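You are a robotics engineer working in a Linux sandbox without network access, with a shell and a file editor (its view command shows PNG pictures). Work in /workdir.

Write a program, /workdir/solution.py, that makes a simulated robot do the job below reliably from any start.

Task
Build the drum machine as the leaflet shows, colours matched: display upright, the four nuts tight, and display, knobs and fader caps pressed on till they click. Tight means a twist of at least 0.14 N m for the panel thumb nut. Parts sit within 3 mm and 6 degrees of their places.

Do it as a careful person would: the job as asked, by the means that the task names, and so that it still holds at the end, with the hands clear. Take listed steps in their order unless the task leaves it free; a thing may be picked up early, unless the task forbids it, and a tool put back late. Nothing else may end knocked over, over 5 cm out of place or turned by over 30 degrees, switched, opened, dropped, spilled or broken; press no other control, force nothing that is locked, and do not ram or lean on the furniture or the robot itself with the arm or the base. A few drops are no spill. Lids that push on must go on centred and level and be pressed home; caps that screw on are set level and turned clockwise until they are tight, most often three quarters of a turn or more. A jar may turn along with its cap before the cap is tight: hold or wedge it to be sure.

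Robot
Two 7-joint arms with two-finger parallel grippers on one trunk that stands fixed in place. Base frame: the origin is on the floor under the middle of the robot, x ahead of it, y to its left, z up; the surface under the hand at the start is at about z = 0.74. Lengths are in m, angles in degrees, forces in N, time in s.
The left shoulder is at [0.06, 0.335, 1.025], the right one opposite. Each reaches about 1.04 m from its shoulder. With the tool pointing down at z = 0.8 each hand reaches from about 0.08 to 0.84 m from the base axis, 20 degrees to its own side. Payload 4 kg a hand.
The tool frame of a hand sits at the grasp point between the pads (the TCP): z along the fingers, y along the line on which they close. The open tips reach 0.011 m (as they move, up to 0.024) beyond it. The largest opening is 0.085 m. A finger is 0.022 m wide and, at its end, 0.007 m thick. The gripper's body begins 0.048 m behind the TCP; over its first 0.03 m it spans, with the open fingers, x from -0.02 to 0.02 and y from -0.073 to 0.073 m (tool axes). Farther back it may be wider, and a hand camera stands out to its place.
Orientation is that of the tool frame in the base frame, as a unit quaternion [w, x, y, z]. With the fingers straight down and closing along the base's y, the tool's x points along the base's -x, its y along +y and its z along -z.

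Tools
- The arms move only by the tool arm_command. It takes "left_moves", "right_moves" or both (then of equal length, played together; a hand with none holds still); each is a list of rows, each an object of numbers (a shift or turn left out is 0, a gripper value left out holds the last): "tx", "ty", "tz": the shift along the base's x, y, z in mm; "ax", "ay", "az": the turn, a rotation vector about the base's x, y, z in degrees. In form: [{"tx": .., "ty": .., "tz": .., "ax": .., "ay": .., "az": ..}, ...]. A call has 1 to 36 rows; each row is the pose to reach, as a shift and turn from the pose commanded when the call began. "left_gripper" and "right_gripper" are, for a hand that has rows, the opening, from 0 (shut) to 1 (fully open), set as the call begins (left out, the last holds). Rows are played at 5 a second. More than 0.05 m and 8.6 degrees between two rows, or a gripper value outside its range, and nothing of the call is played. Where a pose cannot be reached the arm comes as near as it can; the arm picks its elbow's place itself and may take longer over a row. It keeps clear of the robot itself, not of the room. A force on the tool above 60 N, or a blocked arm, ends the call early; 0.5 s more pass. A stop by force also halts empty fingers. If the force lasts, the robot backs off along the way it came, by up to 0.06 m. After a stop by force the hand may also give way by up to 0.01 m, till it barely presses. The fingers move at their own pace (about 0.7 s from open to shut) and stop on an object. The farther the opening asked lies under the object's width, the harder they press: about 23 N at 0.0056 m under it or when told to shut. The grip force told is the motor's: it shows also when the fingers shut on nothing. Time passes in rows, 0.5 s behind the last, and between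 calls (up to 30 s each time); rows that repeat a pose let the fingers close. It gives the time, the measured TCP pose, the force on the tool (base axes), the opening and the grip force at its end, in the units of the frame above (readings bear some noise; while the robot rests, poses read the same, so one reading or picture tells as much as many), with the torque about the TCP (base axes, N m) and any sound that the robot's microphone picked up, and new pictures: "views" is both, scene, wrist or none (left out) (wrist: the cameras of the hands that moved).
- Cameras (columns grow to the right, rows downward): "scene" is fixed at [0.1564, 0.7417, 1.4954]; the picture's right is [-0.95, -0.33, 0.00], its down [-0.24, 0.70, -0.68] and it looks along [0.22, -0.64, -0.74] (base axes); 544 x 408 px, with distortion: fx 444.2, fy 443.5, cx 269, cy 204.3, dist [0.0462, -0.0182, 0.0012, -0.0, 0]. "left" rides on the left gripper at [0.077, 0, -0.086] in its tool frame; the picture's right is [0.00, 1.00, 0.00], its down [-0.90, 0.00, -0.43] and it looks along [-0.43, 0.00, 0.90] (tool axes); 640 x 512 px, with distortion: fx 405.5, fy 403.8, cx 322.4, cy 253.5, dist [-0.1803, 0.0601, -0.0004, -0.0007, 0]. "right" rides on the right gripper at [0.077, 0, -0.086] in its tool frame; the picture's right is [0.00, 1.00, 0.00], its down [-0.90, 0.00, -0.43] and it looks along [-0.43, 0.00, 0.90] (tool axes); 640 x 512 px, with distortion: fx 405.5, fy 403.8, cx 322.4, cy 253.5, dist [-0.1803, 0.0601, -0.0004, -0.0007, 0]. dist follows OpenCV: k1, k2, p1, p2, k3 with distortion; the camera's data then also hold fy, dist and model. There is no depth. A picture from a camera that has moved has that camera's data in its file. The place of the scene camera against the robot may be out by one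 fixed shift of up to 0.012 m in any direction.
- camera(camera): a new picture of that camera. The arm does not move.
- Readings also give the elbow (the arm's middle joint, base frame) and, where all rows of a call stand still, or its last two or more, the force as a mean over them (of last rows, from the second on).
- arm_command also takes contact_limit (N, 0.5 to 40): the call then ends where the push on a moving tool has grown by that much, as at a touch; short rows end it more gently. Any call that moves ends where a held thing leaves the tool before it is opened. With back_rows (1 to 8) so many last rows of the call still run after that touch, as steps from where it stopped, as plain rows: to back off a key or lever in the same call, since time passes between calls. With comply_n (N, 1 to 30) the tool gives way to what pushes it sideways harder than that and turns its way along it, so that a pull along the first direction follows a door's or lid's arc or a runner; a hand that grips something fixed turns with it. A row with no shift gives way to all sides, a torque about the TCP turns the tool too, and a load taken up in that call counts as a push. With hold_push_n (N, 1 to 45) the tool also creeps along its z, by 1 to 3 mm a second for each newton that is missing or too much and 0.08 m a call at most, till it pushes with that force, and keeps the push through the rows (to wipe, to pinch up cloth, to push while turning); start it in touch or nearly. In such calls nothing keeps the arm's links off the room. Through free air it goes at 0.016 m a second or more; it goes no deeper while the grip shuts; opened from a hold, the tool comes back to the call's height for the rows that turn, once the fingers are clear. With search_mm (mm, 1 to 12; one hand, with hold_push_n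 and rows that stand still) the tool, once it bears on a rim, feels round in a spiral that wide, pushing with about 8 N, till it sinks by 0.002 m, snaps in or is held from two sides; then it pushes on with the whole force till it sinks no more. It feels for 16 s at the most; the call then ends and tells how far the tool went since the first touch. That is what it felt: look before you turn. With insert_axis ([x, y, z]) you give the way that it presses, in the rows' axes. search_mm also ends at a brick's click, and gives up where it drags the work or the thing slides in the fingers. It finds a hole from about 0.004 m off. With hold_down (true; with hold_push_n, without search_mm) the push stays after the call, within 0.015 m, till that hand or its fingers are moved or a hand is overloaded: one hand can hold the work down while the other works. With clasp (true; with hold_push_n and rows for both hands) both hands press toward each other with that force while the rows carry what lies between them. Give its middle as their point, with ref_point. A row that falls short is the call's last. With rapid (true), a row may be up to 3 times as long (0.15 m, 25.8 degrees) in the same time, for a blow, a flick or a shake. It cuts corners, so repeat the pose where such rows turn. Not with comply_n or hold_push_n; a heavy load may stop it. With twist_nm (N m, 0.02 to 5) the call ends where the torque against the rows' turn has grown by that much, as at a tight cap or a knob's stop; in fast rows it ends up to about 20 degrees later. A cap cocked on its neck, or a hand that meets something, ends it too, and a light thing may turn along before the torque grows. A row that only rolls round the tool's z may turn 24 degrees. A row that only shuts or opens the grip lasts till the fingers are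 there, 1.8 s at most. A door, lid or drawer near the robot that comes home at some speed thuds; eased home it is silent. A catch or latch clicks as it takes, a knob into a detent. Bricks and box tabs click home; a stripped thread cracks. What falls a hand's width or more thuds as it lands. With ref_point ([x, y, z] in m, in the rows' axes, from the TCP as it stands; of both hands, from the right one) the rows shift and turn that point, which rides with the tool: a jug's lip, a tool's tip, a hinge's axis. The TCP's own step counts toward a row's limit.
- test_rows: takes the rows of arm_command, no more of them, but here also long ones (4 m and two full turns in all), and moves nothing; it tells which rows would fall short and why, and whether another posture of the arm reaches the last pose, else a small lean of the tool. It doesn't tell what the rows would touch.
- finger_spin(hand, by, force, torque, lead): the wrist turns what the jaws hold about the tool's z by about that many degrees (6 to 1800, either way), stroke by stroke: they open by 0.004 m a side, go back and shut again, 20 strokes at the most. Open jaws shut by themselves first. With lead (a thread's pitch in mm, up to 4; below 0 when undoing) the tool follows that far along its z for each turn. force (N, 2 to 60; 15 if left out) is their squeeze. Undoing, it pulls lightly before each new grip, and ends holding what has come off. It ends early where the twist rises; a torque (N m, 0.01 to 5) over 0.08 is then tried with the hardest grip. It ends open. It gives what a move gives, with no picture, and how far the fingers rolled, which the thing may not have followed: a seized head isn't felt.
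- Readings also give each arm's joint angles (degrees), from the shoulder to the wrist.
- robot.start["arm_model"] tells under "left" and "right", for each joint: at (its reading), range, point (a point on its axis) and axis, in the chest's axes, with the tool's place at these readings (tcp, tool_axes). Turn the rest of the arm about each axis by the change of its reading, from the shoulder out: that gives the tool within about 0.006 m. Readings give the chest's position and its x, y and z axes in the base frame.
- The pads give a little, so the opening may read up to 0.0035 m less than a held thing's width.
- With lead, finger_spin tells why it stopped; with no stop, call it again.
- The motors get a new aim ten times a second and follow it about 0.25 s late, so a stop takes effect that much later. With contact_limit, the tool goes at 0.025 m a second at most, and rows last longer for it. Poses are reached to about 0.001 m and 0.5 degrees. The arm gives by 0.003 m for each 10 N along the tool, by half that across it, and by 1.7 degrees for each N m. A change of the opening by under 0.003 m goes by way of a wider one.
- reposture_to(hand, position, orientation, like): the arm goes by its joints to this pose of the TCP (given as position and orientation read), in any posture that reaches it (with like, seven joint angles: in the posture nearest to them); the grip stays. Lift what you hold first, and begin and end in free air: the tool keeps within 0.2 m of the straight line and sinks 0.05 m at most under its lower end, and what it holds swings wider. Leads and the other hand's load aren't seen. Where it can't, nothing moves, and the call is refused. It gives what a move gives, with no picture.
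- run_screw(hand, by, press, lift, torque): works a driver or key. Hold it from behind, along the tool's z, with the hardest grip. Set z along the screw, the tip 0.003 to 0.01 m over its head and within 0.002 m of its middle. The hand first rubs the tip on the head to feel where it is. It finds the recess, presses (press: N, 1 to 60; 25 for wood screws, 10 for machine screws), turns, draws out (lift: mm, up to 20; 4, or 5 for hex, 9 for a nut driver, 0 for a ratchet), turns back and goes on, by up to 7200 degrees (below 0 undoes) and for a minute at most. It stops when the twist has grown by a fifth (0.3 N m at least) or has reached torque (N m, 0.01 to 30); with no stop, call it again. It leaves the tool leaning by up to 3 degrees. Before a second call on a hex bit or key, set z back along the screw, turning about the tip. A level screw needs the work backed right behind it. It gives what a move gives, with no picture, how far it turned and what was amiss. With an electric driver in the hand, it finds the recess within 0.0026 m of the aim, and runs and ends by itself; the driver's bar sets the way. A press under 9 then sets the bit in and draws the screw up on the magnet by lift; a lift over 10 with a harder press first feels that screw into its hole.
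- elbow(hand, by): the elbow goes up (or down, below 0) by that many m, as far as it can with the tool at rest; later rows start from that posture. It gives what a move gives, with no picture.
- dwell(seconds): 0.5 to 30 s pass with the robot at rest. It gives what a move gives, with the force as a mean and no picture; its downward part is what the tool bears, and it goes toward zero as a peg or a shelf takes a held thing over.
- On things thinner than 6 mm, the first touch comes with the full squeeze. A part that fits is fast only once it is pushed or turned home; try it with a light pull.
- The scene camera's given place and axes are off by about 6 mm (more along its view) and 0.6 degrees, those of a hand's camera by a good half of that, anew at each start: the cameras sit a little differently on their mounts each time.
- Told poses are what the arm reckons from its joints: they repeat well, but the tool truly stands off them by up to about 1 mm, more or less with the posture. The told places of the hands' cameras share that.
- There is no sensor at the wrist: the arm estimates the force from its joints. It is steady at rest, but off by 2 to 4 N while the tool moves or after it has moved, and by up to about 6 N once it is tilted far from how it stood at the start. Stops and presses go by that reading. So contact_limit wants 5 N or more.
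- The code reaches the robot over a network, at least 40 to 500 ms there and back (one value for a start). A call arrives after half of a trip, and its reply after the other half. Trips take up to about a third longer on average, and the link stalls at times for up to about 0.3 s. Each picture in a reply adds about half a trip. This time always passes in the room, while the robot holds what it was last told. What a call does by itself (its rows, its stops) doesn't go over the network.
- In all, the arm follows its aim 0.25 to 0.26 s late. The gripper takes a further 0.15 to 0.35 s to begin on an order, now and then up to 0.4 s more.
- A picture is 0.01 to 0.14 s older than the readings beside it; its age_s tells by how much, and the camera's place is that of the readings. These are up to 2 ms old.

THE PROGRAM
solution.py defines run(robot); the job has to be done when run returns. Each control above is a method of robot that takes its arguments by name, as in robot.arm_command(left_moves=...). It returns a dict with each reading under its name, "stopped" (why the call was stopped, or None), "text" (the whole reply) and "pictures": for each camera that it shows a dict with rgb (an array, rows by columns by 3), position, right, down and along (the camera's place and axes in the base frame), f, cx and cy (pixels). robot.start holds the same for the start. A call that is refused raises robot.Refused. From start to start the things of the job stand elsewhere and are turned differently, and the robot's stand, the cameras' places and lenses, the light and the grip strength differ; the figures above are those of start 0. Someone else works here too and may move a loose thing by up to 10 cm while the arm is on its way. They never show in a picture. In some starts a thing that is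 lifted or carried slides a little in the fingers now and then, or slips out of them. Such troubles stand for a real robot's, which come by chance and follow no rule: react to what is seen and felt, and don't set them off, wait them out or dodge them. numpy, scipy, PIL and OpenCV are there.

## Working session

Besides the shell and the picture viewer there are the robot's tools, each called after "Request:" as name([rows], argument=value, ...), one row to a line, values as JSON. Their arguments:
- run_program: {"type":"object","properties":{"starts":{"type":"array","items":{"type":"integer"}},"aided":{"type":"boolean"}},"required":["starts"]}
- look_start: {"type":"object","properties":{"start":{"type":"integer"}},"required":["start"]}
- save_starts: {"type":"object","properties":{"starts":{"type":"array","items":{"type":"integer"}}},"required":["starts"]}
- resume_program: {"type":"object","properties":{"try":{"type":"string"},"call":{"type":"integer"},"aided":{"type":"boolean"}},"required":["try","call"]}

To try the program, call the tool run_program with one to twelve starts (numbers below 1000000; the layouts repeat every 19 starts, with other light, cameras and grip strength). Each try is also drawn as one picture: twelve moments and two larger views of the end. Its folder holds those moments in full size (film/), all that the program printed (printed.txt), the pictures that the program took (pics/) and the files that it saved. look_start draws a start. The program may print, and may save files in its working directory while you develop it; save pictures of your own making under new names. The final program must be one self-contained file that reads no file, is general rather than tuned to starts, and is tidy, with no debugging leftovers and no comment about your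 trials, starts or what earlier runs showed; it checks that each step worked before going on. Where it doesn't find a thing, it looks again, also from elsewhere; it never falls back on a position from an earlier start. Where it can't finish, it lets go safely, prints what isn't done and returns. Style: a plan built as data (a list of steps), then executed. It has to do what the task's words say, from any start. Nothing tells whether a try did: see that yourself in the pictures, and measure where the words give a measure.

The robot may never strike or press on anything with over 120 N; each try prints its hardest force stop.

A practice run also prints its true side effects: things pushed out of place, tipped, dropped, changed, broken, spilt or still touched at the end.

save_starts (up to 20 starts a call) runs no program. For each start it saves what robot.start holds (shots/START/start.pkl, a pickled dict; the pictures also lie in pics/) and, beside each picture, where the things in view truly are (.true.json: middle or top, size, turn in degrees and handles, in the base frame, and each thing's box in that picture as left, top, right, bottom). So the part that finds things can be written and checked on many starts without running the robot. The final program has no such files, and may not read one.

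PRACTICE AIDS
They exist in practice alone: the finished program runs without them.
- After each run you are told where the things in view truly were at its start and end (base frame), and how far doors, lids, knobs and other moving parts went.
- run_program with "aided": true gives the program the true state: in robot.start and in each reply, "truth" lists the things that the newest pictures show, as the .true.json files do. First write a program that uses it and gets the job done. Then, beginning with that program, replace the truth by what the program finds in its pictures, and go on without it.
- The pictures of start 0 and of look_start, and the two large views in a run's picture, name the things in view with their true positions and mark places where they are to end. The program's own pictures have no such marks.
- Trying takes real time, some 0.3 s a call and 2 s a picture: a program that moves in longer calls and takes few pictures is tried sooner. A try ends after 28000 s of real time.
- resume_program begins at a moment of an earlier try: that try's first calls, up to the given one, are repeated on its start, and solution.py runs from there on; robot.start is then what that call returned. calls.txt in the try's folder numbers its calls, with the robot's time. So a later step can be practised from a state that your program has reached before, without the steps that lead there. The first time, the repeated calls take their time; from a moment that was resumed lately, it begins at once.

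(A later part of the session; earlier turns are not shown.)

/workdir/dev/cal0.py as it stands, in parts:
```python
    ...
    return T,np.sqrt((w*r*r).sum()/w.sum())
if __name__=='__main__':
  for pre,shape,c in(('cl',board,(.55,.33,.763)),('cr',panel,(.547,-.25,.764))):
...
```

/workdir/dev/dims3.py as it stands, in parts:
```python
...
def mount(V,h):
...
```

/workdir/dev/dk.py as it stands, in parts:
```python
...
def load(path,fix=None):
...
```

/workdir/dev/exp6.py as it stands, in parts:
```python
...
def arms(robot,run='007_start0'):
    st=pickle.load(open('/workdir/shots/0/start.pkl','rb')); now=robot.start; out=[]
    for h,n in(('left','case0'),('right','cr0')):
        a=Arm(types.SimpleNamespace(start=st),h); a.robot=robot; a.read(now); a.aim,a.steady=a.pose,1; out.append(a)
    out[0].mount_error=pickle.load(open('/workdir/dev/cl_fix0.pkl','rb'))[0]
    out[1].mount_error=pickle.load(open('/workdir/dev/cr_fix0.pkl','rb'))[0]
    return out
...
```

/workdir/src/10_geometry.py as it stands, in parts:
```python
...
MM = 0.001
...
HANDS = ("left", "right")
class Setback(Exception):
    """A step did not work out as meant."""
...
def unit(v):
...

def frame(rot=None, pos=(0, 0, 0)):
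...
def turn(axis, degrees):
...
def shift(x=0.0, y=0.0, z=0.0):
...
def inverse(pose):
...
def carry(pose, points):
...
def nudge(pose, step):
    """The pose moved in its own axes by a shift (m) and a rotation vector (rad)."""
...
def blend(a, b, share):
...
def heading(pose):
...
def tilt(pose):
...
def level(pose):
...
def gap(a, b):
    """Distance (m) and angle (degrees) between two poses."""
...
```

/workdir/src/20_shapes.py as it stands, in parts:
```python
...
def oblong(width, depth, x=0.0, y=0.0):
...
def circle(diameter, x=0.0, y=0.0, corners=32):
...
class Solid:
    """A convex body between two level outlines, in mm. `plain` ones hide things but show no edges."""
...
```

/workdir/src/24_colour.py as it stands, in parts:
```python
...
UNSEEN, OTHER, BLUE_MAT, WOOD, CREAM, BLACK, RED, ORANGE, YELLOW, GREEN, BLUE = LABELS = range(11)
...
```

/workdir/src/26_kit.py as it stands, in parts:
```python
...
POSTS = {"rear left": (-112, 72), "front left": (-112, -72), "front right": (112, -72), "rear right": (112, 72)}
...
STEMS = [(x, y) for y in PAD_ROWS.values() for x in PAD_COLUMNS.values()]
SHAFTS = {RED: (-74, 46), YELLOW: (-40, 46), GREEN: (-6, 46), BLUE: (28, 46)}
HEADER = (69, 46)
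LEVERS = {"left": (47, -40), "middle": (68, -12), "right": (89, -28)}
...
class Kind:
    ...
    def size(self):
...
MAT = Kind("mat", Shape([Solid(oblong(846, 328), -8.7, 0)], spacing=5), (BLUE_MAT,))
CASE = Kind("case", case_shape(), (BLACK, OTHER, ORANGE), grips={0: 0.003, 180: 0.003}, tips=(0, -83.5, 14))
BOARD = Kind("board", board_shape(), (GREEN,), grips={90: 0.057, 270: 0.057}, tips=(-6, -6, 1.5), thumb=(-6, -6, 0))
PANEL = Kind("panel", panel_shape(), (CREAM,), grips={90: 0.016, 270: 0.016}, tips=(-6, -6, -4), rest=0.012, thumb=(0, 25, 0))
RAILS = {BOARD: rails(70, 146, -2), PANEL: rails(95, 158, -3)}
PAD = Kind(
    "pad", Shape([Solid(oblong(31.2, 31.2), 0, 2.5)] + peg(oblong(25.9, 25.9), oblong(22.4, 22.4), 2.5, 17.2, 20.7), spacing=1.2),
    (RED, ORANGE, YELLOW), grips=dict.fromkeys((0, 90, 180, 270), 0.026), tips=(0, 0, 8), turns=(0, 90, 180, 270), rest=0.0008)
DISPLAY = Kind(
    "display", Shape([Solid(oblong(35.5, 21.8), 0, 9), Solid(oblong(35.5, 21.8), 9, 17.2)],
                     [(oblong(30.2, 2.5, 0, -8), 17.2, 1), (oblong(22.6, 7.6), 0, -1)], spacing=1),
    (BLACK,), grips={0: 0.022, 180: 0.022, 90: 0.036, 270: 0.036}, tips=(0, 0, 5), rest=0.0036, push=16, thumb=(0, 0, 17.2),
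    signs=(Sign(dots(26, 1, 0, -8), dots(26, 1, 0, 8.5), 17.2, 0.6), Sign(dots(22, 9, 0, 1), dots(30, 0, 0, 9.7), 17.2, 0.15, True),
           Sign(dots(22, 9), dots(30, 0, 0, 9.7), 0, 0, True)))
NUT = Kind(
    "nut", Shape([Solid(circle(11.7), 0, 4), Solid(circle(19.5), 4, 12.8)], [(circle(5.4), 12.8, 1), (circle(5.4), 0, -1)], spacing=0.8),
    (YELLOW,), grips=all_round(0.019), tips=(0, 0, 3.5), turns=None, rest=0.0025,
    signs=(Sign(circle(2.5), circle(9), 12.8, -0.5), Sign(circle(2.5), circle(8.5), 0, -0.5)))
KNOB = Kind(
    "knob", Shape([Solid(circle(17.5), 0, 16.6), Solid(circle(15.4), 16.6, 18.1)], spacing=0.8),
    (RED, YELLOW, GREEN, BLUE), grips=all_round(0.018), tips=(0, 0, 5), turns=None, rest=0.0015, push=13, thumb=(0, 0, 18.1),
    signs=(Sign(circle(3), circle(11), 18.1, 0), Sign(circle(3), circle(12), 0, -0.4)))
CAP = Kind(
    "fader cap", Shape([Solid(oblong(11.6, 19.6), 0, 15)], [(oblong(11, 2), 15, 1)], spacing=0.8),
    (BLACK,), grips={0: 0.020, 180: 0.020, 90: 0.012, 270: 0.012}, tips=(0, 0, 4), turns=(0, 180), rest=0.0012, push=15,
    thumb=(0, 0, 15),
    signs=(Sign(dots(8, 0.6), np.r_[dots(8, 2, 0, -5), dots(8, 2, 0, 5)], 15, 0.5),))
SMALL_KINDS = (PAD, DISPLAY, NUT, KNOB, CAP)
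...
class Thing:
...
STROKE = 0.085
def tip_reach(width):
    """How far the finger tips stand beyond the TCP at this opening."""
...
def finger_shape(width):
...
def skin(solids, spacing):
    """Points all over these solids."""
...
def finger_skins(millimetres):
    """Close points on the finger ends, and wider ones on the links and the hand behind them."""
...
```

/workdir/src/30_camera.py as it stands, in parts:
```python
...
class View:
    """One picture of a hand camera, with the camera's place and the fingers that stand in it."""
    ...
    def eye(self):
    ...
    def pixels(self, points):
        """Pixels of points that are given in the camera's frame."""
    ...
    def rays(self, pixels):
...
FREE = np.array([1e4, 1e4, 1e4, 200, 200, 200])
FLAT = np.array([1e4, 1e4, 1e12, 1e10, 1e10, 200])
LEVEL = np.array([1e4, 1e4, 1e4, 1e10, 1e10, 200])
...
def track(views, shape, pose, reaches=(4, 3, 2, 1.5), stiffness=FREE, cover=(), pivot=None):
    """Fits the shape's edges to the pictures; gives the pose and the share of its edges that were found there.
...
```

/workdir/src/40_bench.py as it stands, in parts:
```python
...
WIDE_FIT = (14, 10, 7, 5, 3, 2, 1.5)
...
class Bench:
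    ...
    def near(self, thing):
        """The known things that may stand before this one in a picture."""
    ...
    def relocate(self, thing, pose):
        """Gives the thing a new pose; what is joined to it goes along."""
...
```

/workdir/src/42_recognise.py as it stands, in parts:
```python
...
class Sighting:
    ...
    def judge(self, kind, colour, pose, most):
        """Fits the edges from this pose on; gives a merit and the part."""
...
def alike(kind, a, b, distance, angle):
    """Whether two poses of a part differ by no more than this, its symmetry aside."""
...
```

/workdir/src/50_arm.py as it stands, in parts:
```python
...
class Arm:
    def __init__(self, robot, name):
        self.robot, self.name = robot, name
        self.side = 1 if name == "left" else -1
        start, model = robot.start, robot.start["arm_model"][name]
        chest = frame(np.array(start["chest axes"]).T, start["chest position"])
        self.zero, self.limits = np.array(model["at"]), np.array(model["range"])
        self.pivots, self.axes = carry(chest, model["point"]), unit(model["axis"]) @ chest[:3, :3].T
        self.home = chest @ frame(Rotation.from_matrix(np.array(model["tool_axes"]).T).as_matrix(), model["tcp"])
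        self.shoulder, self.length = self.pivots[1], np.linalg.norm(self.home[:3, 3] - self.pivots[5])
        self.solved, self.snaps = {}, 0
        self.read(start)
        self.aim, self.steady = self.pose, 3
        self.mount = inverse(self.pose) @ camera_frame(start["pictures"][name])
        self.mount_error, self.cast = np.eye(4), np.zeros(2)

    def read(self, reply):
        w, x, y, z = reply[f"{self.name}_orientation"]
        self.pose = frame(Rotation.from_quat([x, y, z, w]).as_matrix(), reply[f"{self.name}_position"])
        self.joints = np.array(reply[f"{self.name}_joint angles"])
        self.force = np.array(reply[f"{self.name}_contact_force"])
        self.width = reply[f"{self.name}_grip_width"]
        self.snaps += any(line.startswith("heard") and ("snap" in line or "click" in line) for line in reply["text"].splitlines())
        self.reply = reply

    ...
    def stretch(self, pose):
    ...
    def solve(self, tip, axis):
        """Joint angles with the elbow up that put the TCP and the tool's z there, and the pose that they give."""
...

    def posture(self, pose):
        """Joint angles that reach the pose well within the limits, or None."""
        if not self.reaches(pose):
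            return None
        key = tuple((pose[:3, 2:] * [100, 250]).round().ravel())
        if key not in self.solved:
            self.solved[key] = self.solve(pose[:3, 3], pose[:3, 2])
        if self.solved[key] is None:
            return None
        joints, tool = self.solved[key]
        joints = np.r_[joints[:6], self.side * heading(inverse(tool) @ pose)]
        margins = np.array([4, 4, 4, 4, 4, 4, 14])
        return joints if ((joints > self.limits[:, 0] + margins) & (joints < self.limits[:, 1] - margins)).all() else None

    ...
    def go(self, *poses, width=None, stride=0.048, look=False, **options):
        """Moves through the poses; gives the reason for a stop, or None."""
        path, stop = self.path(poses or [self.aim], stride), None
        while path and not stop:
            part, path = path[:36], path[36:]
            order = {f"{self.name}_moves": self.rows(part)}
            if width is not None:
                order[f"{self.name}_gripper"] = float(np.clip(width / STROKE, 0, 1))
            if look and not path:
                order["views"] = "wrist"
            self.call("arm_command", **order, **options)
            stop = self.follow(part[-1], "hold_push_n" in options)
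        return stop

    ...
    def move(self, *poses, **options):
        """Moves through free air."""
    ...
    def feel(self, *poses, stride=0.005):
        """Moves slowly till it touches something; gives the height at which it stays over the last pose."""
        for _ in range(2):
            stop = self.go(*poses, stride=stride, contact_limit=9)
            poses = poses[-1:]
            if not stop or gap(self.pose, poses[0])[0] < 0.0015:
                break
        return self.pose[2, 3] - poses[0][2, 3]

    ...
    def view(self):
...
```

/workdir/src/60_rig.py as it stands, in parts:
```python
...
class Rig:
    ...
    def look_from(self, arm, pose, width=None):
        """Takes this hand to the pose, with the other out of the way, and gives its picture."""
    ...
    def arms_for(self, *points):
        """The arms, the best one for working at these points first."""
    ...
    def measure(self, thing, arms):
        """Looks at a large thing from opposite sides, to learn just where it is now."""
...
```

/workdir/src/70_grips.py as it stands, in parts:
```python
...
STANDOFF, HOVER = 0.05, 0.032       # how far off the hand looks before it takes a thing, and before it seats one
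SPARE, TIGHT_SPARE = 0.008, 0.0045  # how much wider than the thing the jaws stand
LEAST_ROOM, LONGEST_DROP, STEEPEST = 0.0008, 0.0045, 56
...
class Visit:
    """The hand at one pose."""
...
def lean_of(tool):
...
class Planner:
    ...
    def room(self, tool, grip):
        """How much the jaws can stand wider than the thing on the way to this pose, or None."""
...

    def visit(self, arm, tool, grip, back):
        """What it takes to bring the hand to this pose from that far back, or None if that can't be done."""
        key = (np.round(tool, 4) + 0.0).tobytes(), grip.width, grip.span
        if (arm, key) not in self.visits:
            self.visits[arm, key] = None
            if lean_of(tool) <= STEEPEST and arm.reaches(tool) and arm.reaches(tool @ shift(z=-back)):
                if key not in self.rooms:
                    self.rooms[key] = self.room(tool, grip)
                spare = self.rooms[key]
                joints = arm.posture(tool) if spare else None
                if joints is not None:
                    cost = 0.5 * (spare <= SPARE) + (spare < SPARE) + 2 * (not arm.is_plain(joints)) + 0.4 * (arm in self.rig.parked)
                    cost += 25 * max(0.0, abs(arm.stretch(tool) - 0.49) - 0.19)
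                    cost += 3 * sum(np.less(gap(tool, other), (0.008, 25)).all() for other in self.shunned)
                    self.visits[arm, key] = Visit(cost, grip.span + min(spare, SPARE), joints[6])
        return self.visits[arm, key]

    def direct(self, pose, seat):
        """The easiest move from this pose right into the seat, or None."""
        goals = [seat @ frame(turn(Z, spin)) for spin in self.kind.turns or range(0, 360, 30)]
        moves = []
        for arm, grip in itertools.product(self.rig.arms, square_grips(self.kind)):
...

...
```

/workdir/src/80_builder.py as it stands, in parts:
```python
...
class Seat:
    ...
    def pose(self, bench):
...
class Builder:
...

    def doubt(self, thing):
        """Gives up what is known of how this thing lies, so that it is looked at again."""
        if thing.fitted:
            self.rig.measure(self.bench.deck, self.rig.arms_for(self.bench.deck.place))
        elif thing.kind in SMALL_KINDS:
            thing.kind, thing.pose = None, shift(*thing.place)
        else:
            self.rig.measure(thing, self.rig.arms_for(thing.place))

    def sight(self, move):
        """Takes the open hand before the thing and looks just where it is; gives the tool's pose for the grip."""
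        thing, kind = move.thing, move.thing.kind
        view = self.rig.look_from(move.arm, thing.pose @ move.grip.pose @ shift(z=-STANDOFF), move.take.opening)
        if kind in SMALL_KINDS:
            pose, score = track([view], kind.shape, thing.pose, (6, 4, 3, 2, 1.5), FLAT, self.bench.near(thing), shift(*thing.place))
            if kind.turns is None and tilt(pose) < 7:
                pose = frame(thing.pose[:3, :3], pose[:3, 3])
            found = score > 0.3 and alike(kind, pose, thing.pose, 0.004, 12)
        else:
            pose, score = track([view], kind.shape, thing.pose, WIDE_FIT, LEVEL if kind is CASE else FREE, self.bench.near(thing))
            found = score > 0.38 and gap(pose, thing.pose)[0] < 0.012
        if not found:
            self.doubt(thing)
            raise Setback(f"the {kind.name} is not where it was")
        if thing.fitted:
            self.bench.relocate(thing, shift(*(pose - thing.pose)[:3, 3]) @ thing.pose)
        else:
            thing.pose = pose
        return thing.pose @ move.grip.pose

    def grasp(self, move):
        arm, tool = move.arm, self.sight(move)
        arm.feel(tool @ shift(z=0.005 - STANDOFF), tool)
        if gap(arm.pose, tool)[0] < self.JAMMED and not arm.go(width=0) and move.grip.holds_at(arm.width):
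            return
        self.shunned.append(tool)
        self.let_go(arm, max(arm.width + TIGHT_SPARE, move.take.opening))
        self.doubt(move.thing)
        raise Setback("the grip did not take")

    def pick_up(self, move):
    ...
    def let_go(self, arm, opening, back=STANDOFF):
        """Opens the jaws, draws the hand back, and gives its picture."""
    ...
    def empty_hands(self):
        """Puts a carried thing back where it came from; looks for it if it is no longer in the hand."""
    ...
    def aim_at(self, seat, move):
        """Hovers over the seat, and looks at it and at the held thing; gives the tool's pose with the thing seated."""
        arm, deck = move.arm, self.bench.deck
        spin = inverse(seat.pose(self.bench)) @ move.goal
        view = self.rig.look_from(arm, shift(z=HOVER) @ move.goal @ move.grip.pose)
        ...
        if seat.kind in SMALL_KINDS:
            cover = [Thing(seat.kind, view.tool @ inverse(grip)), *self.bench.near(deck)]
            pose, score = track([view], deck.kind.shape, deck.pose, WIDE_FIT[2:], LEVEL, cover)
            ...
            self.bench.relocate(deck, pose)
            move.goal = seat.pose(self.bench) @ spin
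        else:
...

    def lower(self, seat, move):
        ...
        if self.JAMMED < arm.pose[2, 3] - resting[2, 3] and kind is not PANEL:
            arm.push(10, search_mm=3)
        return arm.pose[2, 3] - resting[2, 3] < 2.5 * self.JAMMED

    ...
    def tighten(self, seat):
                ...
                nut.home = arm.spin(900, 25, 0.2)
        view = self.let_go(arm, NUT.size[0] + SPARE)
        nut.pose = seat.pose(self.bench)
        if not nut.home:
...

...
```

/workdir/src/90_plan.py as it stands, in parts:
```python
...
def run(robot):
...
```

```bash
cd /workdir
cat > dev/mock.py <<'E'
import sys,time,pickle,glob,types,os
os.environ['OMP_NUM_THREADS']=os.environ['OPENBLAS_NUM_THREADS']='1'
for _f in sorted(glob.glob('/workdir/src/*.py')): exec(compile(open(_f).read(),_f,'exec'))
cv2.setNumThreads(1)
RGB={RED:(200,35,30),ORANGE:(235,115,25),YELLOW:(240,205,30),GREEN:(25,140,62),BLUE:(30,80,210),BLACK:(27,27,29),CREAM:(197,189,165),WOOD:(183,163,122),BLUE_MAT:(115,133,148)}
DARK,WHITE=(12,12,12),(225,225,220)
def mark(o,z,c): return (Solid(o,z-.06,z+.06),c)
def skinned(kind,col):
    S=[(s,RGB[col]) for s in kind.shape.solids]
    if kind is NUT: S+=[mark(circle(5.4),z,(70,55,10)) for z in (0,12.8)]
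    if kind is KNOB: S+=[mark(circle(6.5),0,tuple(c//3 for c in RGB[col]))]
    if kind is CAP: S+=[mark(oblong(11,2),15,WHITE)]
    if kind is DISPLAY: S+=[mark(oblong(30.2,2.5,0,-8),17.2,WHITE),mark(oblong(28,13,0,1.5),17.2,(45,22,22)),mark(oblong(22.6,7.6),0,DARK)]
    if kind is CASE:
        S=[(s,(120,65,25) if i<2 else (170,150,80) if i>6 else (45,45,48)) for i,(s,c) in enumerate(S)]
        S+=[(Solid(oblong(2,.2,x,-85),12,20),WHITE) for x in range(-108,-27,5)]
    if kind is BOARD: S=[S[0]]+[(s,(40,40,40) if i<4 else (150,150,150)) for i,(s,c) in enumerate(S[1:])]+[mark(circle(6,*at),0,DARK) for at in POSTS.values()]
    if kind is PANEL:
        S=[S[0]]+[(s,(150,150,155)) for s,c in S[1:]]
        for at in SHAFTS.values(): S+=[(Solid(circle(25.8,*at),0,.03),DARK),(Solid(circle(21.2,*at),0,.05),RGB[CREAM]),mark(circle(9,*at),.02,DARK)]
        S+=[mark(o,0,(60,70,70)) for o in [circle(5.2,*at) for at in POSTS.values()]+[oblong(28.1,28.1,*at) for at in STEMS]+[oblong(38.4,24.4,*HEADER)]+[oblong(5.4,47.5,x,-28) for x,_ in LEVERS.values()]]
    return S
class Body:
    def __init__(s,kind,col,pose,skin_=None):
        s.kind,s.col,s.pose=kind,col,pose; s.skin=skin_ or skinned(kind,col); s.solids=kind.shape.solids if kind else [x for x,_ in s.skin]
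        s.seat=None; s.home=False; s.turns=0; s.hitable=True
        s.points=skin(s.solids,.002 if kind in SMALL_KINDS else .004) if kind in SMALL_KINDS+(BOARD,PANEL,CASE) else np.zeros((0,3))
    def depth(s,P):
        Q=carry(inverse(s.pose),P); lo,hi=Q.min(0),Q.max(0); d=-1
        for x in s.solids:
            if (x.corners.max(0)>lo).all() and (x.corners.min(0)<hi).all(): d=max(d,x.depth(Q).max())
        return d
class Refused(Exception): pass
class Mock:
    Refused=Refused
    def __init__(s,seed,trouble=''):
        s.rng=r=np.random.default_rng(seed); s.trouble=trouble; s.t=0; s.pics=0; s.calls=0; s.sound=None
        st=pickle.load(open('/workdir/shots/0/start.pkl','rb')); s.st=st
        s.h={}
        for h in HANDS:
            a=Arm(types.SimpleNamespace(start=st),h); p=st['pictures'][h]
            K=np.array([[p['f'],0,p['cx']],[0,p['fy'],p['cy']],[0,0,1]]); uv=np.stack(np.meshgrid(np.arange(640.),np.arange(512.)),-1).reshape(-1,1,2)
            f=cv2.undistortPointsIter(uv,K,p['dist'],None,None,(cv2.TERM_CRITERIA_COUNT,20,0))[:,0]
            s.h[h]=types.SimpleNamespace(a=a,cmd=a.pose,pose=a.pose,joints=a.joints,width=STROKE,held=None,rel=None,pic=p,view=View(p,a),rays=np.c_[f,np.ones(len(f))].reshape(512,640,3).astype(np.float32),
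                err=nudge(np.eye(4),r.normal(size=6)*[.002,.002,.002,.004,.004,.004]),carry=0)
        cx=[.53,.48,.60,.68][seed%4]; cy=r.uniform(-.03,.05); mx=cx-.064; R=turn(Z,-90); top=.7487
        s.mat=Body(MAT,BLUE_MAT,frame(R,(mx,cy,top)))
        table=Body(None,None,np.eye(4),[(Solid(oblong(800,1700,mx*1000-260+400,0),700,740),RGB[WOOD])])
        leaf=Body(None,None,np.eye(4),[(Solid(oblong(6,300,cx*1000+200,200),740,960,oblong(6,300,cx*1000+280,200)),(215,215,212))])
        s.case=Body(CASE,BLACK,frame(turn(Z,-90+r.uniform(-4,4)+180*(seed%5==3)),(cx,cy,top)))
        s.board=Body(BOARD,GREEN,frame(R,(cx+.02,cy+.29,.763))); s.panel=Body(PANEL,CREAM,frame(R,(cx+.017,cy-.29,.764)))
        s.fixed=[table,s.mat,leaf]+[Body(RAILS[b.kind],WOOD,b.pose.copy()) for b in (s.board,s.panel)]
        s.parts=[]; s.bodies=s.fixed+[s.case,s.board,s.panel]
        want=[(PAD,c) for c in (RED,ORANGE,YELLOW)*2]+[(DISPLAY,BLACK)]+[(NUT,YELLOW)]*4+[(KNOB,c) for c in SHAFTS]+[(CAP,BLACK)]*3
        odd={6:turn(X,90) if seed%2 else None,7:turn(X,90),8:turn(X,180) if seed%3==0 else None,12:turn(X,90) if seed%3==1 else None}
        for i,(k,c) in enumerate(want):
            b=Body(k,c,None)
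            for _ in range(999):
                y=cy+.42-i*.047+r.uniform(-.1,.1); x=r.uniform(max(.24,mx-.21),cx-.115)
                if i==7 and seed%2==0: x,y=cx+.127,cy+.04
                b.pose=frame(turn(Z,r.uniform(0,360))@(odd.get(i) if odd.get(i) is not None else np.eye(3)),(x,y,.76))
                if k is PAD and abs(x-(mx-.164))<.012: b.pose=frame(turn(Y,-20)@b.pose[:3,:3],(mx-.164-.004,y,.76))
                elif abs(x-(mx-.164))<.024: continue
                if all(np.linalg.norm(o.pose[:2,3]-b.pose[:2,3])>(.05 if PAD in(k,o.kind) or DISPLAY in (k,o.kind) else .034) for o in s.parts) and abs(y-cy)<.44: break
            s.fall(b); s.parts.append(b); s.bodies.append(b)
        s.start=s.reply(None,[]); s.start['arm_model']=st['arm_model']; s.start['pictures']=st['pictures']
    def seats(s,b):
        base={BOARD:(s.case,[(0,0,14)]),PANEL:(s.case,[(0,0,29)]),PAD:(s.board,[(*a,0) for a in STEMS]),DISPLAY:(s.board,[(*HEADER,0)]),NUT:(s.case,[(*a,29) for a in POSTS.values()]),KNOB:(s.board,[(*a,15) for a in SHAFTS.values()]),CAP:(s.board,[(*a,15) for a in LEVERS.values()])}.get(b.kind)
        for at in base[1] if base else ():
            P=base[0].pose@shift(*np.array(at)*MM); off=inverse(P)@b.pose
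            if np.linalg.norm(off[:2,3])<(.0012 if not s.search else .003) and tilt(off)<5 and (b.kind.turns is None or min(abs((heading(off)-t+90)%180-90) for t in b.kind.turns)<(4 if b.kind in SMALL_KINDS else .6)): return P,off[2,3]
        return None,None
    search=False
    def fall(s,b):
        b.pose=shift(z=.03)@b.pose
        for step in (.002,.0001):
            while max(o.depth(carry(b.pose,b.points)-Z*step) for o in s.bodies if o is not b)<0 and b.pose[2,3]>.7: b.pose=shift(z=-step)@b.pose
    def settle(s,b):
        P,z=s.seats(b)
        if P is not None and z<.016:
            b.seat=P; b.pose=frame(level(b.pose)[:3,:3],P[:3,3]+Z*(0 if b.home or b.kind is PANEL else b.kind.rest)); return
        R=b.pose[:3,:3]; up=R[2]; c=carry(b.pose,b.kind.middle)
        if b.kind.turns is None and abs(up[2])<.7: n=unit(up*[1,1,0])
        else: k=2 if b.kind.turns is None else np.abs(up).argmax(); n=np.eye(3)[k]*np.sign(up[k])
        ax=np.cross(R@n,Z); R=turn(ax,np.degrees(np.arcsin(np.linalg.norm(ax))))@R
        b.pose=frame(R,c-R@b.kind.middle-Z*.02); s.fall(b)
    def render(s,H):
        cam=H.pose@H.a.mount@H.err; img=np.full((512,640,3),22,np.float32); zb=np.full((512,640),9,np.float32)
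        fingers=Body(None,None,H.pose,[(x,(70,70,72) if i%4<2 else (20,20,22)) for i,x in enumerate(finger_shape(H.width).solids)])
        for b in s.bodies+[fingers]:
            T=inverse(b.pose)@cam; Ti=inverse(T)
            for x,col in b.skin:
                C=carry(Ti,x.corners)
                if C[:,2].max()<.01: continue
                if x.radius>.045 or C[:,2].min()<.01: box=(0,0,640,512)
                else:
                    q=C[:,:2]/C[:,2:]
                    if (q.min(0)>1.05).any() or (q.max(0)<-1.05).any(): continue
                    u=H.view.pixels(np.c_[np.clip(q,-1.05,1.05),np.ones(len(q))]); box=np.clip(np.r_[u.min(0)-6,u.max(0)+6],0,[640,512,640,512]).astype(int)
                sl=np.s_[box[1]:box[3],box[0]:box[2]]
                if not zb[sl].size: continue
                rate=np.tensordot((x.normals@T[:3,:3]).astype(np.float32),H.rays[sl],(1,2)); room=(x.offsets-x.normals@T[:3,3]).astype(np.float32)
                t=room[:,None,None]/np.where(rate==0,1e-9,rate); tin=np.where(rate<0,t,-9); en=tin.max(0); hit=(en<np.where(rate>0,t,9).min(0))&(en>0)&(en<zb[sl])
                if hit.any():
                    shade=.68+.32*np.clip(x.normals@b.pose[:3,:3].T@unit([.3,.2,1]),-.3,1)
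                    img[sl][hit]=shade[tin[:,hit].argmax(0)][:,None]*col; zb[sl][hit]=en[hit]
        img=np.clip(cv2.GaussianBlur(img,(0,0),.8)+s.rng.normal(0,1.5,img.shape),0,255).astype(np.uint8)
        told=H.pose@H.a.mount; s.pics+=1; s.last=img
        return dict(H.pic,rgb=img,position=told[:3,3],right=told[:3,0],down=told[:3,1],along=told[:3,2])
    def reply(s,stop,views):
        s.t+=.85; s.calls+=1
        r={'stopped':stop,'text':f'heard: {s.sound}' if s.sound else '','time':s.t,'chest position':s.st['chest position'],'chest axes':s.st['chest axes'],'pictures':{h:s.render(s.h[h]) for h in views}}; s.sound=None
        for h,H in s.h.items():
            x,y,z,w=Rotation.from_matrix(H.pose[:3,:3]).as_quat()
            r.update({h+'_position':H.pose[:3,3].tolist(),h+'_orientation':[w,x,y,z],h+'_joint angles':list(H.joints),h+'_contact_force':[0,0,0],h+'_grip_width':H.width})
        return r
    def hits(s,H,pose):
        pts=carry(pose,np.concatenate(finger_skins(round(H.width/MM)))); b=H.held
        if pts[:,2].min()>.83 and pts[:,0].max()<s.case.pose[0,3]+.19: return None
        for o in s.bodies:
            if o is not b and not(o is s.panel and abs(H.width-.02)<.008 and np.linalg.norm(carry(inverse(o.pose),pose[:3,3])[:2]+.006)<.003) and o.depth(pts)>.0004: return f'fingers on {o.kind.name if o.kind else "table/leaflet"}'
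        if b:
            b.pose=pose@H.rel; P,z=s.seats(b)
            if P is not None: return 'seat' if z<(0 if b.home else b.kind.rest)-(.001 if b.kind is PANEL else 0) else None
            for o in s.bodies:
                if o is not b and b is not s.case and max(o.depth(carry(b.pose,b.points)),b.depth(carry(o.pose,o.points)) if len(o.points) else -1)>.0004: return f'{b.kind.name} on {o.kind.name if o.kind else "table"}'
    def put(s,H,pose):
        H.pose=pose
        if H.held: H.held.pose=pose@H.rel
    def grip(s,H,w):
        s.t+=.5
        if w>H.width:
            H.width=w
            if H.held: b,H.held=H.held,None; b is s.case or s.settle(b)
            hit=s.hits(H,H.pose)
            if hit: print(f'!! [{s.t:.0f}] opening: {hit}')
        elif not H.held:
            for b in s.bodies[5:]:
                Q=carry(inverse(H.pose)@b.pose,b.points); Q=Q[(abs(Q[:,0])<.011)&(Q[:,2]<tip_reach(.02))&(Q[:,2]>-.01)&(abs(Q[:,1])<H.width/2)]
                if b is s.panel: Q=Q[abs(Q[:,1])<.0085]
                if len(Q) and np.ptp(Q[:,1])>w:
                    H.width=.0155 if b is s.panel else np.ptp(Q[:,1]); H.held=b; H.carry=0
                    H.rel=shift(y=0 if b is s.panel else -(Q[:,1].max()+Q[:,1].min())/2)@inverse(H.pose)@b.pose; s.put(H,H.pose); return
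            H.width=w
    def arm_command(s,**k):
        h='left' if 'left_moves' in k else 'right'; H=s.h[h]; rows=k[h+'_moves']; assert 1<=len(rows)<=36
        if h+'_gripper' in k and abs(k[h+'_gripper']*STROKE-H.width)>1e-4: s.grip(H,k[h+'_gripper']*STROKE)
        start=last=H.cmd; stop=None
        if 'hold_push_n' in k:
            s.t+=1.6; b=H.held
            if b and 'search_mm' in k:
                s.search=True; P,z=s.seats(b); s.search=False; s.t+=6
                if P is not None: s.put(H,shift(*(P-b.pose)[:2,3])@H.pose)
            for _ in range(160):
                if s.hits(H,H.pose@shift(z=.0002)): break
                s.put(H,H.pose@shift(z=.0002))
            s.put(H,H.pose)
            b=b or next((o for o in s.parts if o.seat is not None and np.linalg.norm((o.pose-H.pose)[:2,3])<.005),None)
            if b and b.kind.push and not b.home and s.seats(b)[0] is not None and k['hold_push_n']>(18 if 'weak' in s.trouble else 10):
                b.home=True; s.sound='snap'; s.put(H,H.pose@shift(z=b.kind.rest))
                if not H.held: b.pose=shift(z=-b.kind.rest)@b.pose
            H.cmd=H.pose; return s.reply(None,[])
        for n,r in enumerate(rows):
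            v=[r['ax'],r['ay'],r['az']]; pose=frame(turn(v,np.linalg.norm(v))@start[:3,:3],start[:3,3]+np.array([r['tx'],r['ty'],r['tz']])*MM); d,a=gap(last,pose)
            assert d<.0501 and a<(24 if last[:3,2]@pose[:3,2]>1-1e-6 else 8.6),(d,a)
            s.t+=max(.2,d/.025 if 'contact_limit' in k else 0)
            if H.a.stretch(pose)>.734: print(f'!! [{s.t:.0f}] out of reach {H.a.stretch(pose):.3f}')
            m=int(d/(.0005 if 'contact_limit' in k else .012))+1
            for j in range(m):
                p=blend(last,pose,(j+1)/m); hit=s.hits(H,p) if d>1e-6 or a>1e-3 else None
                if hit and p[2,3]<H.pose[2,3]+1e-5:
                    s.put(H,H.pose); stop=None if 'contact_limit' in k and gap(H.pose,pose)[0]<.0025 and n==len(rows)-1 else 'force'
                    if hit!='seat': print(f'{"  " if "contact_limit" in k else "!!"} [{s.t:.0f}] {hit} at',np.round(p[:3,3],3))
                    break
                s.put(H,p)
            else:
                last=pose; b=H.held
                if b and d>.02 and pose[2,3]>.82:
                    if 'slip' in s.trouble and s.rng.random()<.03: H.rel=shift(x=s.rng.normal()*.002,z=s.rng.uniform(0,.004))@H.rel@frame(turn(H.rel[1,:3],s.rng.normal()*(6 if b.kind in SMALL_KINDS else 2))); print(f'** [{s.t:.0f}] slip {b.kind.name}')
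                    if 'drop' in s.trouble and s.rng.random()<.012 and b.kind in SMALL_KINDS:
                        H.held=None; H.width=0; b.pose=shift(*s.rng.normal(size=2)*.01,-.03)@b.pose@frame(turn(s.rng.normal(size=3),s.rng.uniform(0,70))); s.settle(b); print(f'** [{s.t:.0f}] drop {b.kind.name} at',np.round(b.pose[:3,3],3),round(tilt(b.pose))); stop='left the tool'; break
                continue
            break
        H.cmd=H.pose if stop else pose
        q=H.a.solve(H.pose[:3,3],H.pose[:3,2])
        if q: H.joints=np.r_[q[0][:6],H.a.side*heading(inverse(q[1])@H.pose)]
        if 'move' in s.trouble and len(rows)>8 and not H.held and s.rng.random()<.06 and s.t>120:
            b=min((o for o in s.parts if o.seat is None),key=lambda o:np.linalg.norm((o.pose-H.pose)[:2,3]),default=None)
            for _ in range(50 if b else 0):
                P=shift(*s.rng.uniform(-.07,.07,2))@b.pose
                if .25<P[0,3]<s.case.pose[0,3]-.12 and all(np.linalg.norm((o.pose-P)[:2,3])>.05 for o in s.parts): b.pose=P; s.fall(b); print(f'** [{s.t:.0f}] moved {b.kind.name}'); break
        return s.reply(stop,[h] if k.get('views') else [])
    def reposture_to(s,hand,position,orientation,like):
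        H=s.h[hand]; w,x,y,z=orientation; s.put(H,frame(Rotation.from_quat([x,y,z,w]).as_matrix(),position)); s.t+=np.abs(like-H.joints).max()/30; H.cmd=H.pose; H.joints=np.array(like); print(f'   [{s.t:.0f}] reposture'); return s.reply(None,[])
    def finger_spin(s,hand,by,force,torque,lead):
        H=s.h[hand]; s.grip(H,0); b=H.held; s.t+=58; stop=None; s.put(H,shift(z=-.001)@H.pose)
        if b and s.seats(b)[0] is not None:
            b.turns+=1
            if b.turns>2: b.home=True; stop='the twist at the wrist rose'; s.t-=25
        s.grip(H,H.width+.009); H.cmd=H.pose; return s.reply(stop,[])
    def verdict(s):
        bad=[b.kind.name for b in [s.board,s.panel]+s.parts if b.seat is None or ((b.kind.push or b.kind is NUT) and not b.home) or (b.kind.turns==(0,) and gap(b.pose,b.seat)[1]>6)]
        print(f'END t={s.t:.0f} calls={s.calls} pics={s.pics} cpu={time.process_time():.0f} bad={bad}')
if __name__=='__main__':
    m=Mock(int(sys.argv[1]),' '.join(sys.argv[2:]))
    if 'v' in sys.argv:
        _p=perform
        def perform(b,st): r=_p(b,st); print(f'[{m.t:.0f}] {st.title}',flush=True); return r
    try: run(m)
    finally: m.verdict(); cv2.imwrite(f'/workdir/view/m{sys.argv[1]}.png',m.last[:,:,::-1])
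E
timeout 560 python3 dev/mock.py 0 v 2>&1 | tail -70
```

```text
[47] survey the bench
[71] calibrate the right camera
[97] calibrate the left camera
[97] spot the small parts
[97] bring the case within reach
[101] find the front of the case
put the board in place: the grip did not take
put the board in place: the grip did not take
put the board in place: the grip did not take
put the board in place: the grip did not take
put the board in place: the grip did not take
put the board in place: the grip did not take
[285] put the board in place
Not done: put the board in place; secure the board; put the rear red pad in place; put the rear orange pad in place; put the rear yellow pad in place; put the front red pad in place; put the front orange pad in place; put the front yellow pad in place; put the display in place; secure the display; put the panel in place; secure the panel; put the rear left nut in place; secure the rear left nut; put the front left nut in place; secure the front left nut; put the front right nut in place; secure the front right nut; put the rear right nut in place; secure the rear right nut; put the red knob in place; secure the red knob; put the yellow knob in place; secure the yellow knob; put the green knob in place; secure the green knob; put the blue knob in place; secure the blue knob; put the left fader cap in place; secure the left fader cap; put the middle fader cap in place; secure the middle fader cap; put the right fader cap in place; secure the right fader cap
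END t=291 calls=91 pics=67 cpu=39 bad=['board', 'panel', 'pad', 'pad', 'pad', 'pad', 'pad', 'pad', 'display', 'nut', 'nut', 'nut', 'nut', 'knob', 'knob', 'knob', 'knob', 'fader cap', 'fader cap', 'fader cap']
```

```bash
cd /workdir; sed -i 's/(Q\[:,2\]<tip_reach(.02))/(Q[:,2]<tip_reach(H.width-.008))/' dev/mock.py; timeout 560 python3 dev/mock.py 0 v 2>&1 | cut -c1-200 | tail -70
```

```text
[47] survey the bench
[71] calibrate the right camera
[97] calibrate the left camera
[97] spot the small parts
[97] bring the case within reach
[101] find the front of the case
[140] put the board in place
[140] secure the board
[166] put the rear red pad in place
[193] put the rear orange pad in place
[219] put the rear yellow pad in place
[273] put the front red pad in place
[308] put the front orange pad in place
[340] put the front yellow pad in place
[378] put the display in place
[378] secure the display
[416] put the panel in place
[416] secure the panel
   [449] reposture
   [462] reposture
put the rear left nut in place: the place is out of reach
put the rear left nut in place: the place is out of reach
put the rear left nut in place: the place is out of reach
put the rear left nut in place: the place is out of reach
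put the rear left nut in place: the place is out of reach
put the rear left nut in place: the place is out of reach
[622] put the rear left nut in place
Not done: put the rear left nut in place; secure the rear left nut; put the front left nut in place; secure the front left nut; put the front right nut in place; secure the front right nut; put the re
END t=639 calls=220 pics=106 cpu=71 bad=['nut', 'nut', 'nut', 'nut', 'knob', 'knob', 'knob', 'knob', 'fader cap', 'fader cap', 'fader cap']
```

```bash
cd /workdir; python3 - <<'E'
p='src/70_grips.py'; s=open(p).read()
a=s.index('    def visit('); b=s.index('    def direct(')
s=s[:a]+'''    def judge(self, arm, tool, grip, back, key):
        poses = tool, tool @ shift(z=-back), shift(z=HOVER) @ tool
        if lean_of(tool) > STEEPEST or not all(map(arm.reaches, poses)):
            return None
        if key not in self.rooms:
            self.rooms[key] = self.room(tool, grip)
        spare = self.rooms[key]
        postures = [arm.posture(pose, 3) for pose in poses] if spare else [None]
        if any(joints is None for joints in postures):
            return None
        cost = 0.5 * (spare <= SPARE) + (spare < SPARE) + 2 * (not all(map(arm.is_plain, postures))) + 0.4 * (arm in self.rig.parked)
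        cost += 25 * max(0.0, abs(arm.stretch(tool) - 0.49) - 0.19)
        cost += 3 * sum(np.less(gap(tool, other), (0.008, 25)).all() for other in self.shunned)
        return Visit(cost, grip.span + min(spare, SPARE), postures[0][6])

    def visit(self, arm, tool, grip, back):
        """What it takes to bring the hand to this pose from that far back, or None if that can't be done."""
        key = (np.round(tool, 4) + 0.0).tobytes(), grip.width, grip.span
        if (arm, key) not in self.visits:
            self.visits[arm, key] = self.judge(arm, tool, grip, back, key)
        return self.visits[arm, key]

'''+s[b:]
open(p,'w').write(s)
p='src/50_arm.py'; s=open(p).read()
s=s.replace('''    def posture(self, pose):
        """Joint angles that reach the pose well within the limits, or None."""''','''    def posture(self, pose, reserve=0):
        """Joint angles that reach the pose well within the limits, and so many degrees more, or None."""''')
s=s.replace("margins = np.array([4, 4, 4, 4, 4, 4, 14])","margins = np.array([3, 3, 3, 2, 3, 3, 10]) + reserve")
open(p,'w').write(s)
E
(timeout 560 python3 dev/mock.py 0 v > view/m0.txt 2>&1 &  timeout 560 python3 dev/mock.py 3 v > view/m3.txt 2>&1; wait); cut -c1-160 view/m0.txt | tail -n +17 | grep -v secure; cut -c1-160 view/m3.txt | grep -v secure
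```

```text
[417] put the panel in place
   [449] reposture
   [462] reposture
   [478] reposture
   [493] reposture
[534] put the rear left nut in place
END t=661 calls=228 pics=121 cpu=78 bad=['nut', 'nut', 'nut', 'nut', 'knob', 'knob', 'knob', 'knob', 'fader cap', 'fader cap', 'fader cap']
[47] survey the bench
[70] calibrate the right camera
[97] calibrate the left camera
[97] spot the small parts
[172] bring the case within reach
[176] find the front of the case
[219] put the board in place
[245] put the rear red pad in place
[271] put the rear orange pad in place
[307] put the rear yellow pad in place
[374] put the front red pad in place
[441] put the front orange pad in place
   [457] reposture
   [471] reposture
[480] put the front yellow pad in place
[549] put the display in place
[591] put the panel in place
[615] put the rear left nut in place
END t=741 calls=255 pics=135 cpu=89 bad=['nut', 'nut', 'nut', 'nut', 'knob', 'knob', 'knob', 'knob', 'fader cap', 'fader cap', 'fader cap']
```

```bash
cd /workdir; tail -n 9 view/m0.txt | cut -c1-120
```

```text
secure the rear left nut: the grip did not take
secure the rear left nut: the grip did not take
secure the rear left nut: the grip did not take
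secure the rear left nut: the grip did not take
secure the rear left nut: the grip did not take
secure the rear left nut: the grip did not take
[654] secure the rear left nut
Not done: secure the rear left nut; put the front left nut in place; secure the front left nut; put the front right nut 
END t=661 calls=228 pics=121 cpu=78 bad=['nut', 'nut', 'nut', 'nut', 'knob', 'knob', 'knob', 'knob', 'fader cap', 'fader
```

```bash
cd /workdir; python3 - <<'E'
p='src/80_builder.py'; s=open(p).read()
a=s.index('    def doubt('); b=s.index('    def grasp(')
s=s[:a]+'''    def doubt(self, thing):
        """Gives up what is known of how this loose thing lies, so that it is looked at again."""
        if thing.kind not in SMALL_KINDS:
            self.rig.measure(thing, self.rig.arms_for(thing.place))
        elif not thing.fitted:
            thing.kind, thing.pose = None, shift(*thing.place)

    def sight_deck(self, view, held=()):
        """Brings the assembly's pose up to date with a picture from above it."""
        deck = self.bench.deck
        pose, score = track([view], deck.kind.shape, deck.pose, WIDE_FIT[2:], LEVEL, [*held, *self.bench.near(deck)])
        if score < 0.38 or gap(pose, deck.pose)[0] > 0.005:
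            self.empty_hands()
            self.doubt(deck)
            raise Setback(f"the {deck.kind.name} is not where it was")
        self.bench.relocate(deck, pose)

    def sight_loose(self, view, thing):
        """Brings a loose thing's pose up to date with a close picture."""
        kind, cover = thing.kind, self.bench.near(thing)
        if kind in SMALL_KINDS:
            pose, score = track([view], kind.shape, thing.pose, (6, 4, 3, 2, 1.5), FLAT, cover, shift(*thing.place))
            if kind.turns is None and tilt(pose) < 7:
                pose = frame(thing.pose[:3, :3], pose[:3, 3])
            found = score > 0.3 and alike(kind, pose, thing.pose, 0.004, 12)
        else:
            pose, score = track([view], kind.shape, thing.pose, WIDE_FIT, FREE, cover)
            found = score > 0.38 and gap(pose, thing.pose)[0] < 0.012
        if not found:
            self.doubt(thing)
            raise Setback(f"the {kind.name} is not where it was")
        thing.pose = pose

    def sight(self, move):
        """Takes the open hand before the thing and looks just where it is; gives the tool's pose for the grip."""
        thing = move.thing
        view = self.rig.look_from(move.arm, thing.pose @ move.grip.pose @ shift(z=-STANDOFF), move.take.opening)
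        if thing in self.bench.assembly:
            self.sight_deck(view)
        else:
            self.sight_loose(view, thing)
        return thing.pose @ move.grip.pose

'''+s[b:]
a=s.index('            cover = [Thing(seat.kind'); b=s.index('            move.goal = seat.pose(self.bench) @ spin')
s=s[:a]+'''            self.sight_deck(view, [Thing(seat.kind, view.tool @ inverse(grip))])
'''+s[b:]
s=s.replace("        arm, deck = move.arm, self.bench.deck\n        spin =","        arm = move.arm\n        spin =")
s=s.replace("        view = self.let_go(arm, NUT.size[0] + SPARE)\n","        self.let_go(arm, NUT.size[0] + SPARE)\n")
open(p,'w').write(s)
E
sed -i 's/for b in s.bodies\[5:\]:/for b in s.bodies[:4:-1]:/' dev/mock.py
cat > dev/mk.sh <<'E'
#!/bin/bash
# mk.sh "seed opts" "seed opts" : run mocks two at a time, show the notable lines
cd /workdir; printf '%s\n' "$@" | xargs -P2 -I{} sh -c 'timeout 1500 python3 -u dev/mock.py {} > "view/m_{}.txt" 2>&1'
for a in "$@"; do echo "== $a"; grep -v '^\[' "view/m_$a.txt" | grep -v reposture | cut -c1-150 | tail -${N:-25}; echo "repostures $(grep -c reposture "view/m_$a.txt")"; done
E
chmod +x dev/mk.sh; dev/mk.sh "0 v" "3 v weak" "1 v slip drop move" "2 v slip drop move"
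```

```text
== 0 v
The drum machine is built.
END t=1548 calls=340 pics=157 cpu=126 bad=[]
repostures 4
== 3 v weak
The drum machine is built.
END t=1987 calls=469 pics=203 cpu=158 bad=[]
repostures 6
== 1 v slip drop move
put the green knob in place: the knob has slipped in the fingers
   [1703] knob on mat at [ 0.326 -0.111  0.783]
   [1704] knob on mat at [ 0.326 -0.111  0.783]
** [1755] slip knob
put the blue knob in place: the knob has slipped in the fingers
** [1760] slip knob
** [1760] slip knob
** [1761] slip knob
   [1764] knob on mat at [ 0.301 -0.326  0.791]
   [1765] knob on mat at [ 0.301 -0.326  0.791]
** [1839] moved fader cap
put the left fader cap in place: the fader cap is not where it was
** [1892] moved fader cap
put the middle fader cap in place: the fader cap is not where it was
** [1924] slip fader cap
   [1929] fader cap on board at [ 0.471 -0.071  0.814]
   [1930] fader cap on board at [ 0.471 -0.071  0.814]
   [1943] fader cap on board at [ 0.471 -0.072  0.814]
   [1944] fader cap on board at [ 0.471 -0.072  0.814]
put the middle fader cap in place: the fader cap does not go into its place
   [1962] fader cap on mat at [ 0.336 -0.377  0.777]
** [2032] moved fader cap
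put the right fader cap in place: the fader cap is not where it was
The drum machine is built.
END t=2080 calls=543 pics=266 cpu=213 bad=[]
repostures 2
== 2 v slip drop move
** [149] moved pad
put the rear red pad in place: the pad is not where it was
** [178] slip pad
** [180] drop pad at [0.592 0.073 0.771] 0
put the rear red pad in place: left the tool
** [203] moved pad
put the rear red pad in place: the grip did not take
   [243] fingers on pad at [0.592 0.076 0.815]
   [244] fingers on pad at [0.592 0.076 0.815]
   [257] fingers on pad at [0.592 0.076 0.815]
   [258] fingers on pad at [0.592 0.076 0.815]
put the rear red pad in place: the pad does not go into its place
** [269] drop pad at [0.561 0.191 0.749] 0
put the rear red pad in place: left the tool
put the rear red pad in place: there is no room for the fingers
Not done: put the rear red pad in place; put the rear orange pad in place; put the rear yellow pad in place; put the front red pad in place; put the f
END t=291 calls=93 pics=63 cpu=45 bad=['panel', 'pad', 'pad', 'pad', 'pad', 'pad', 'pad', 'display', 'nut', 'nut', 'nut', 'nut', 'knob', 'knob', 'knob
repostures 0
```

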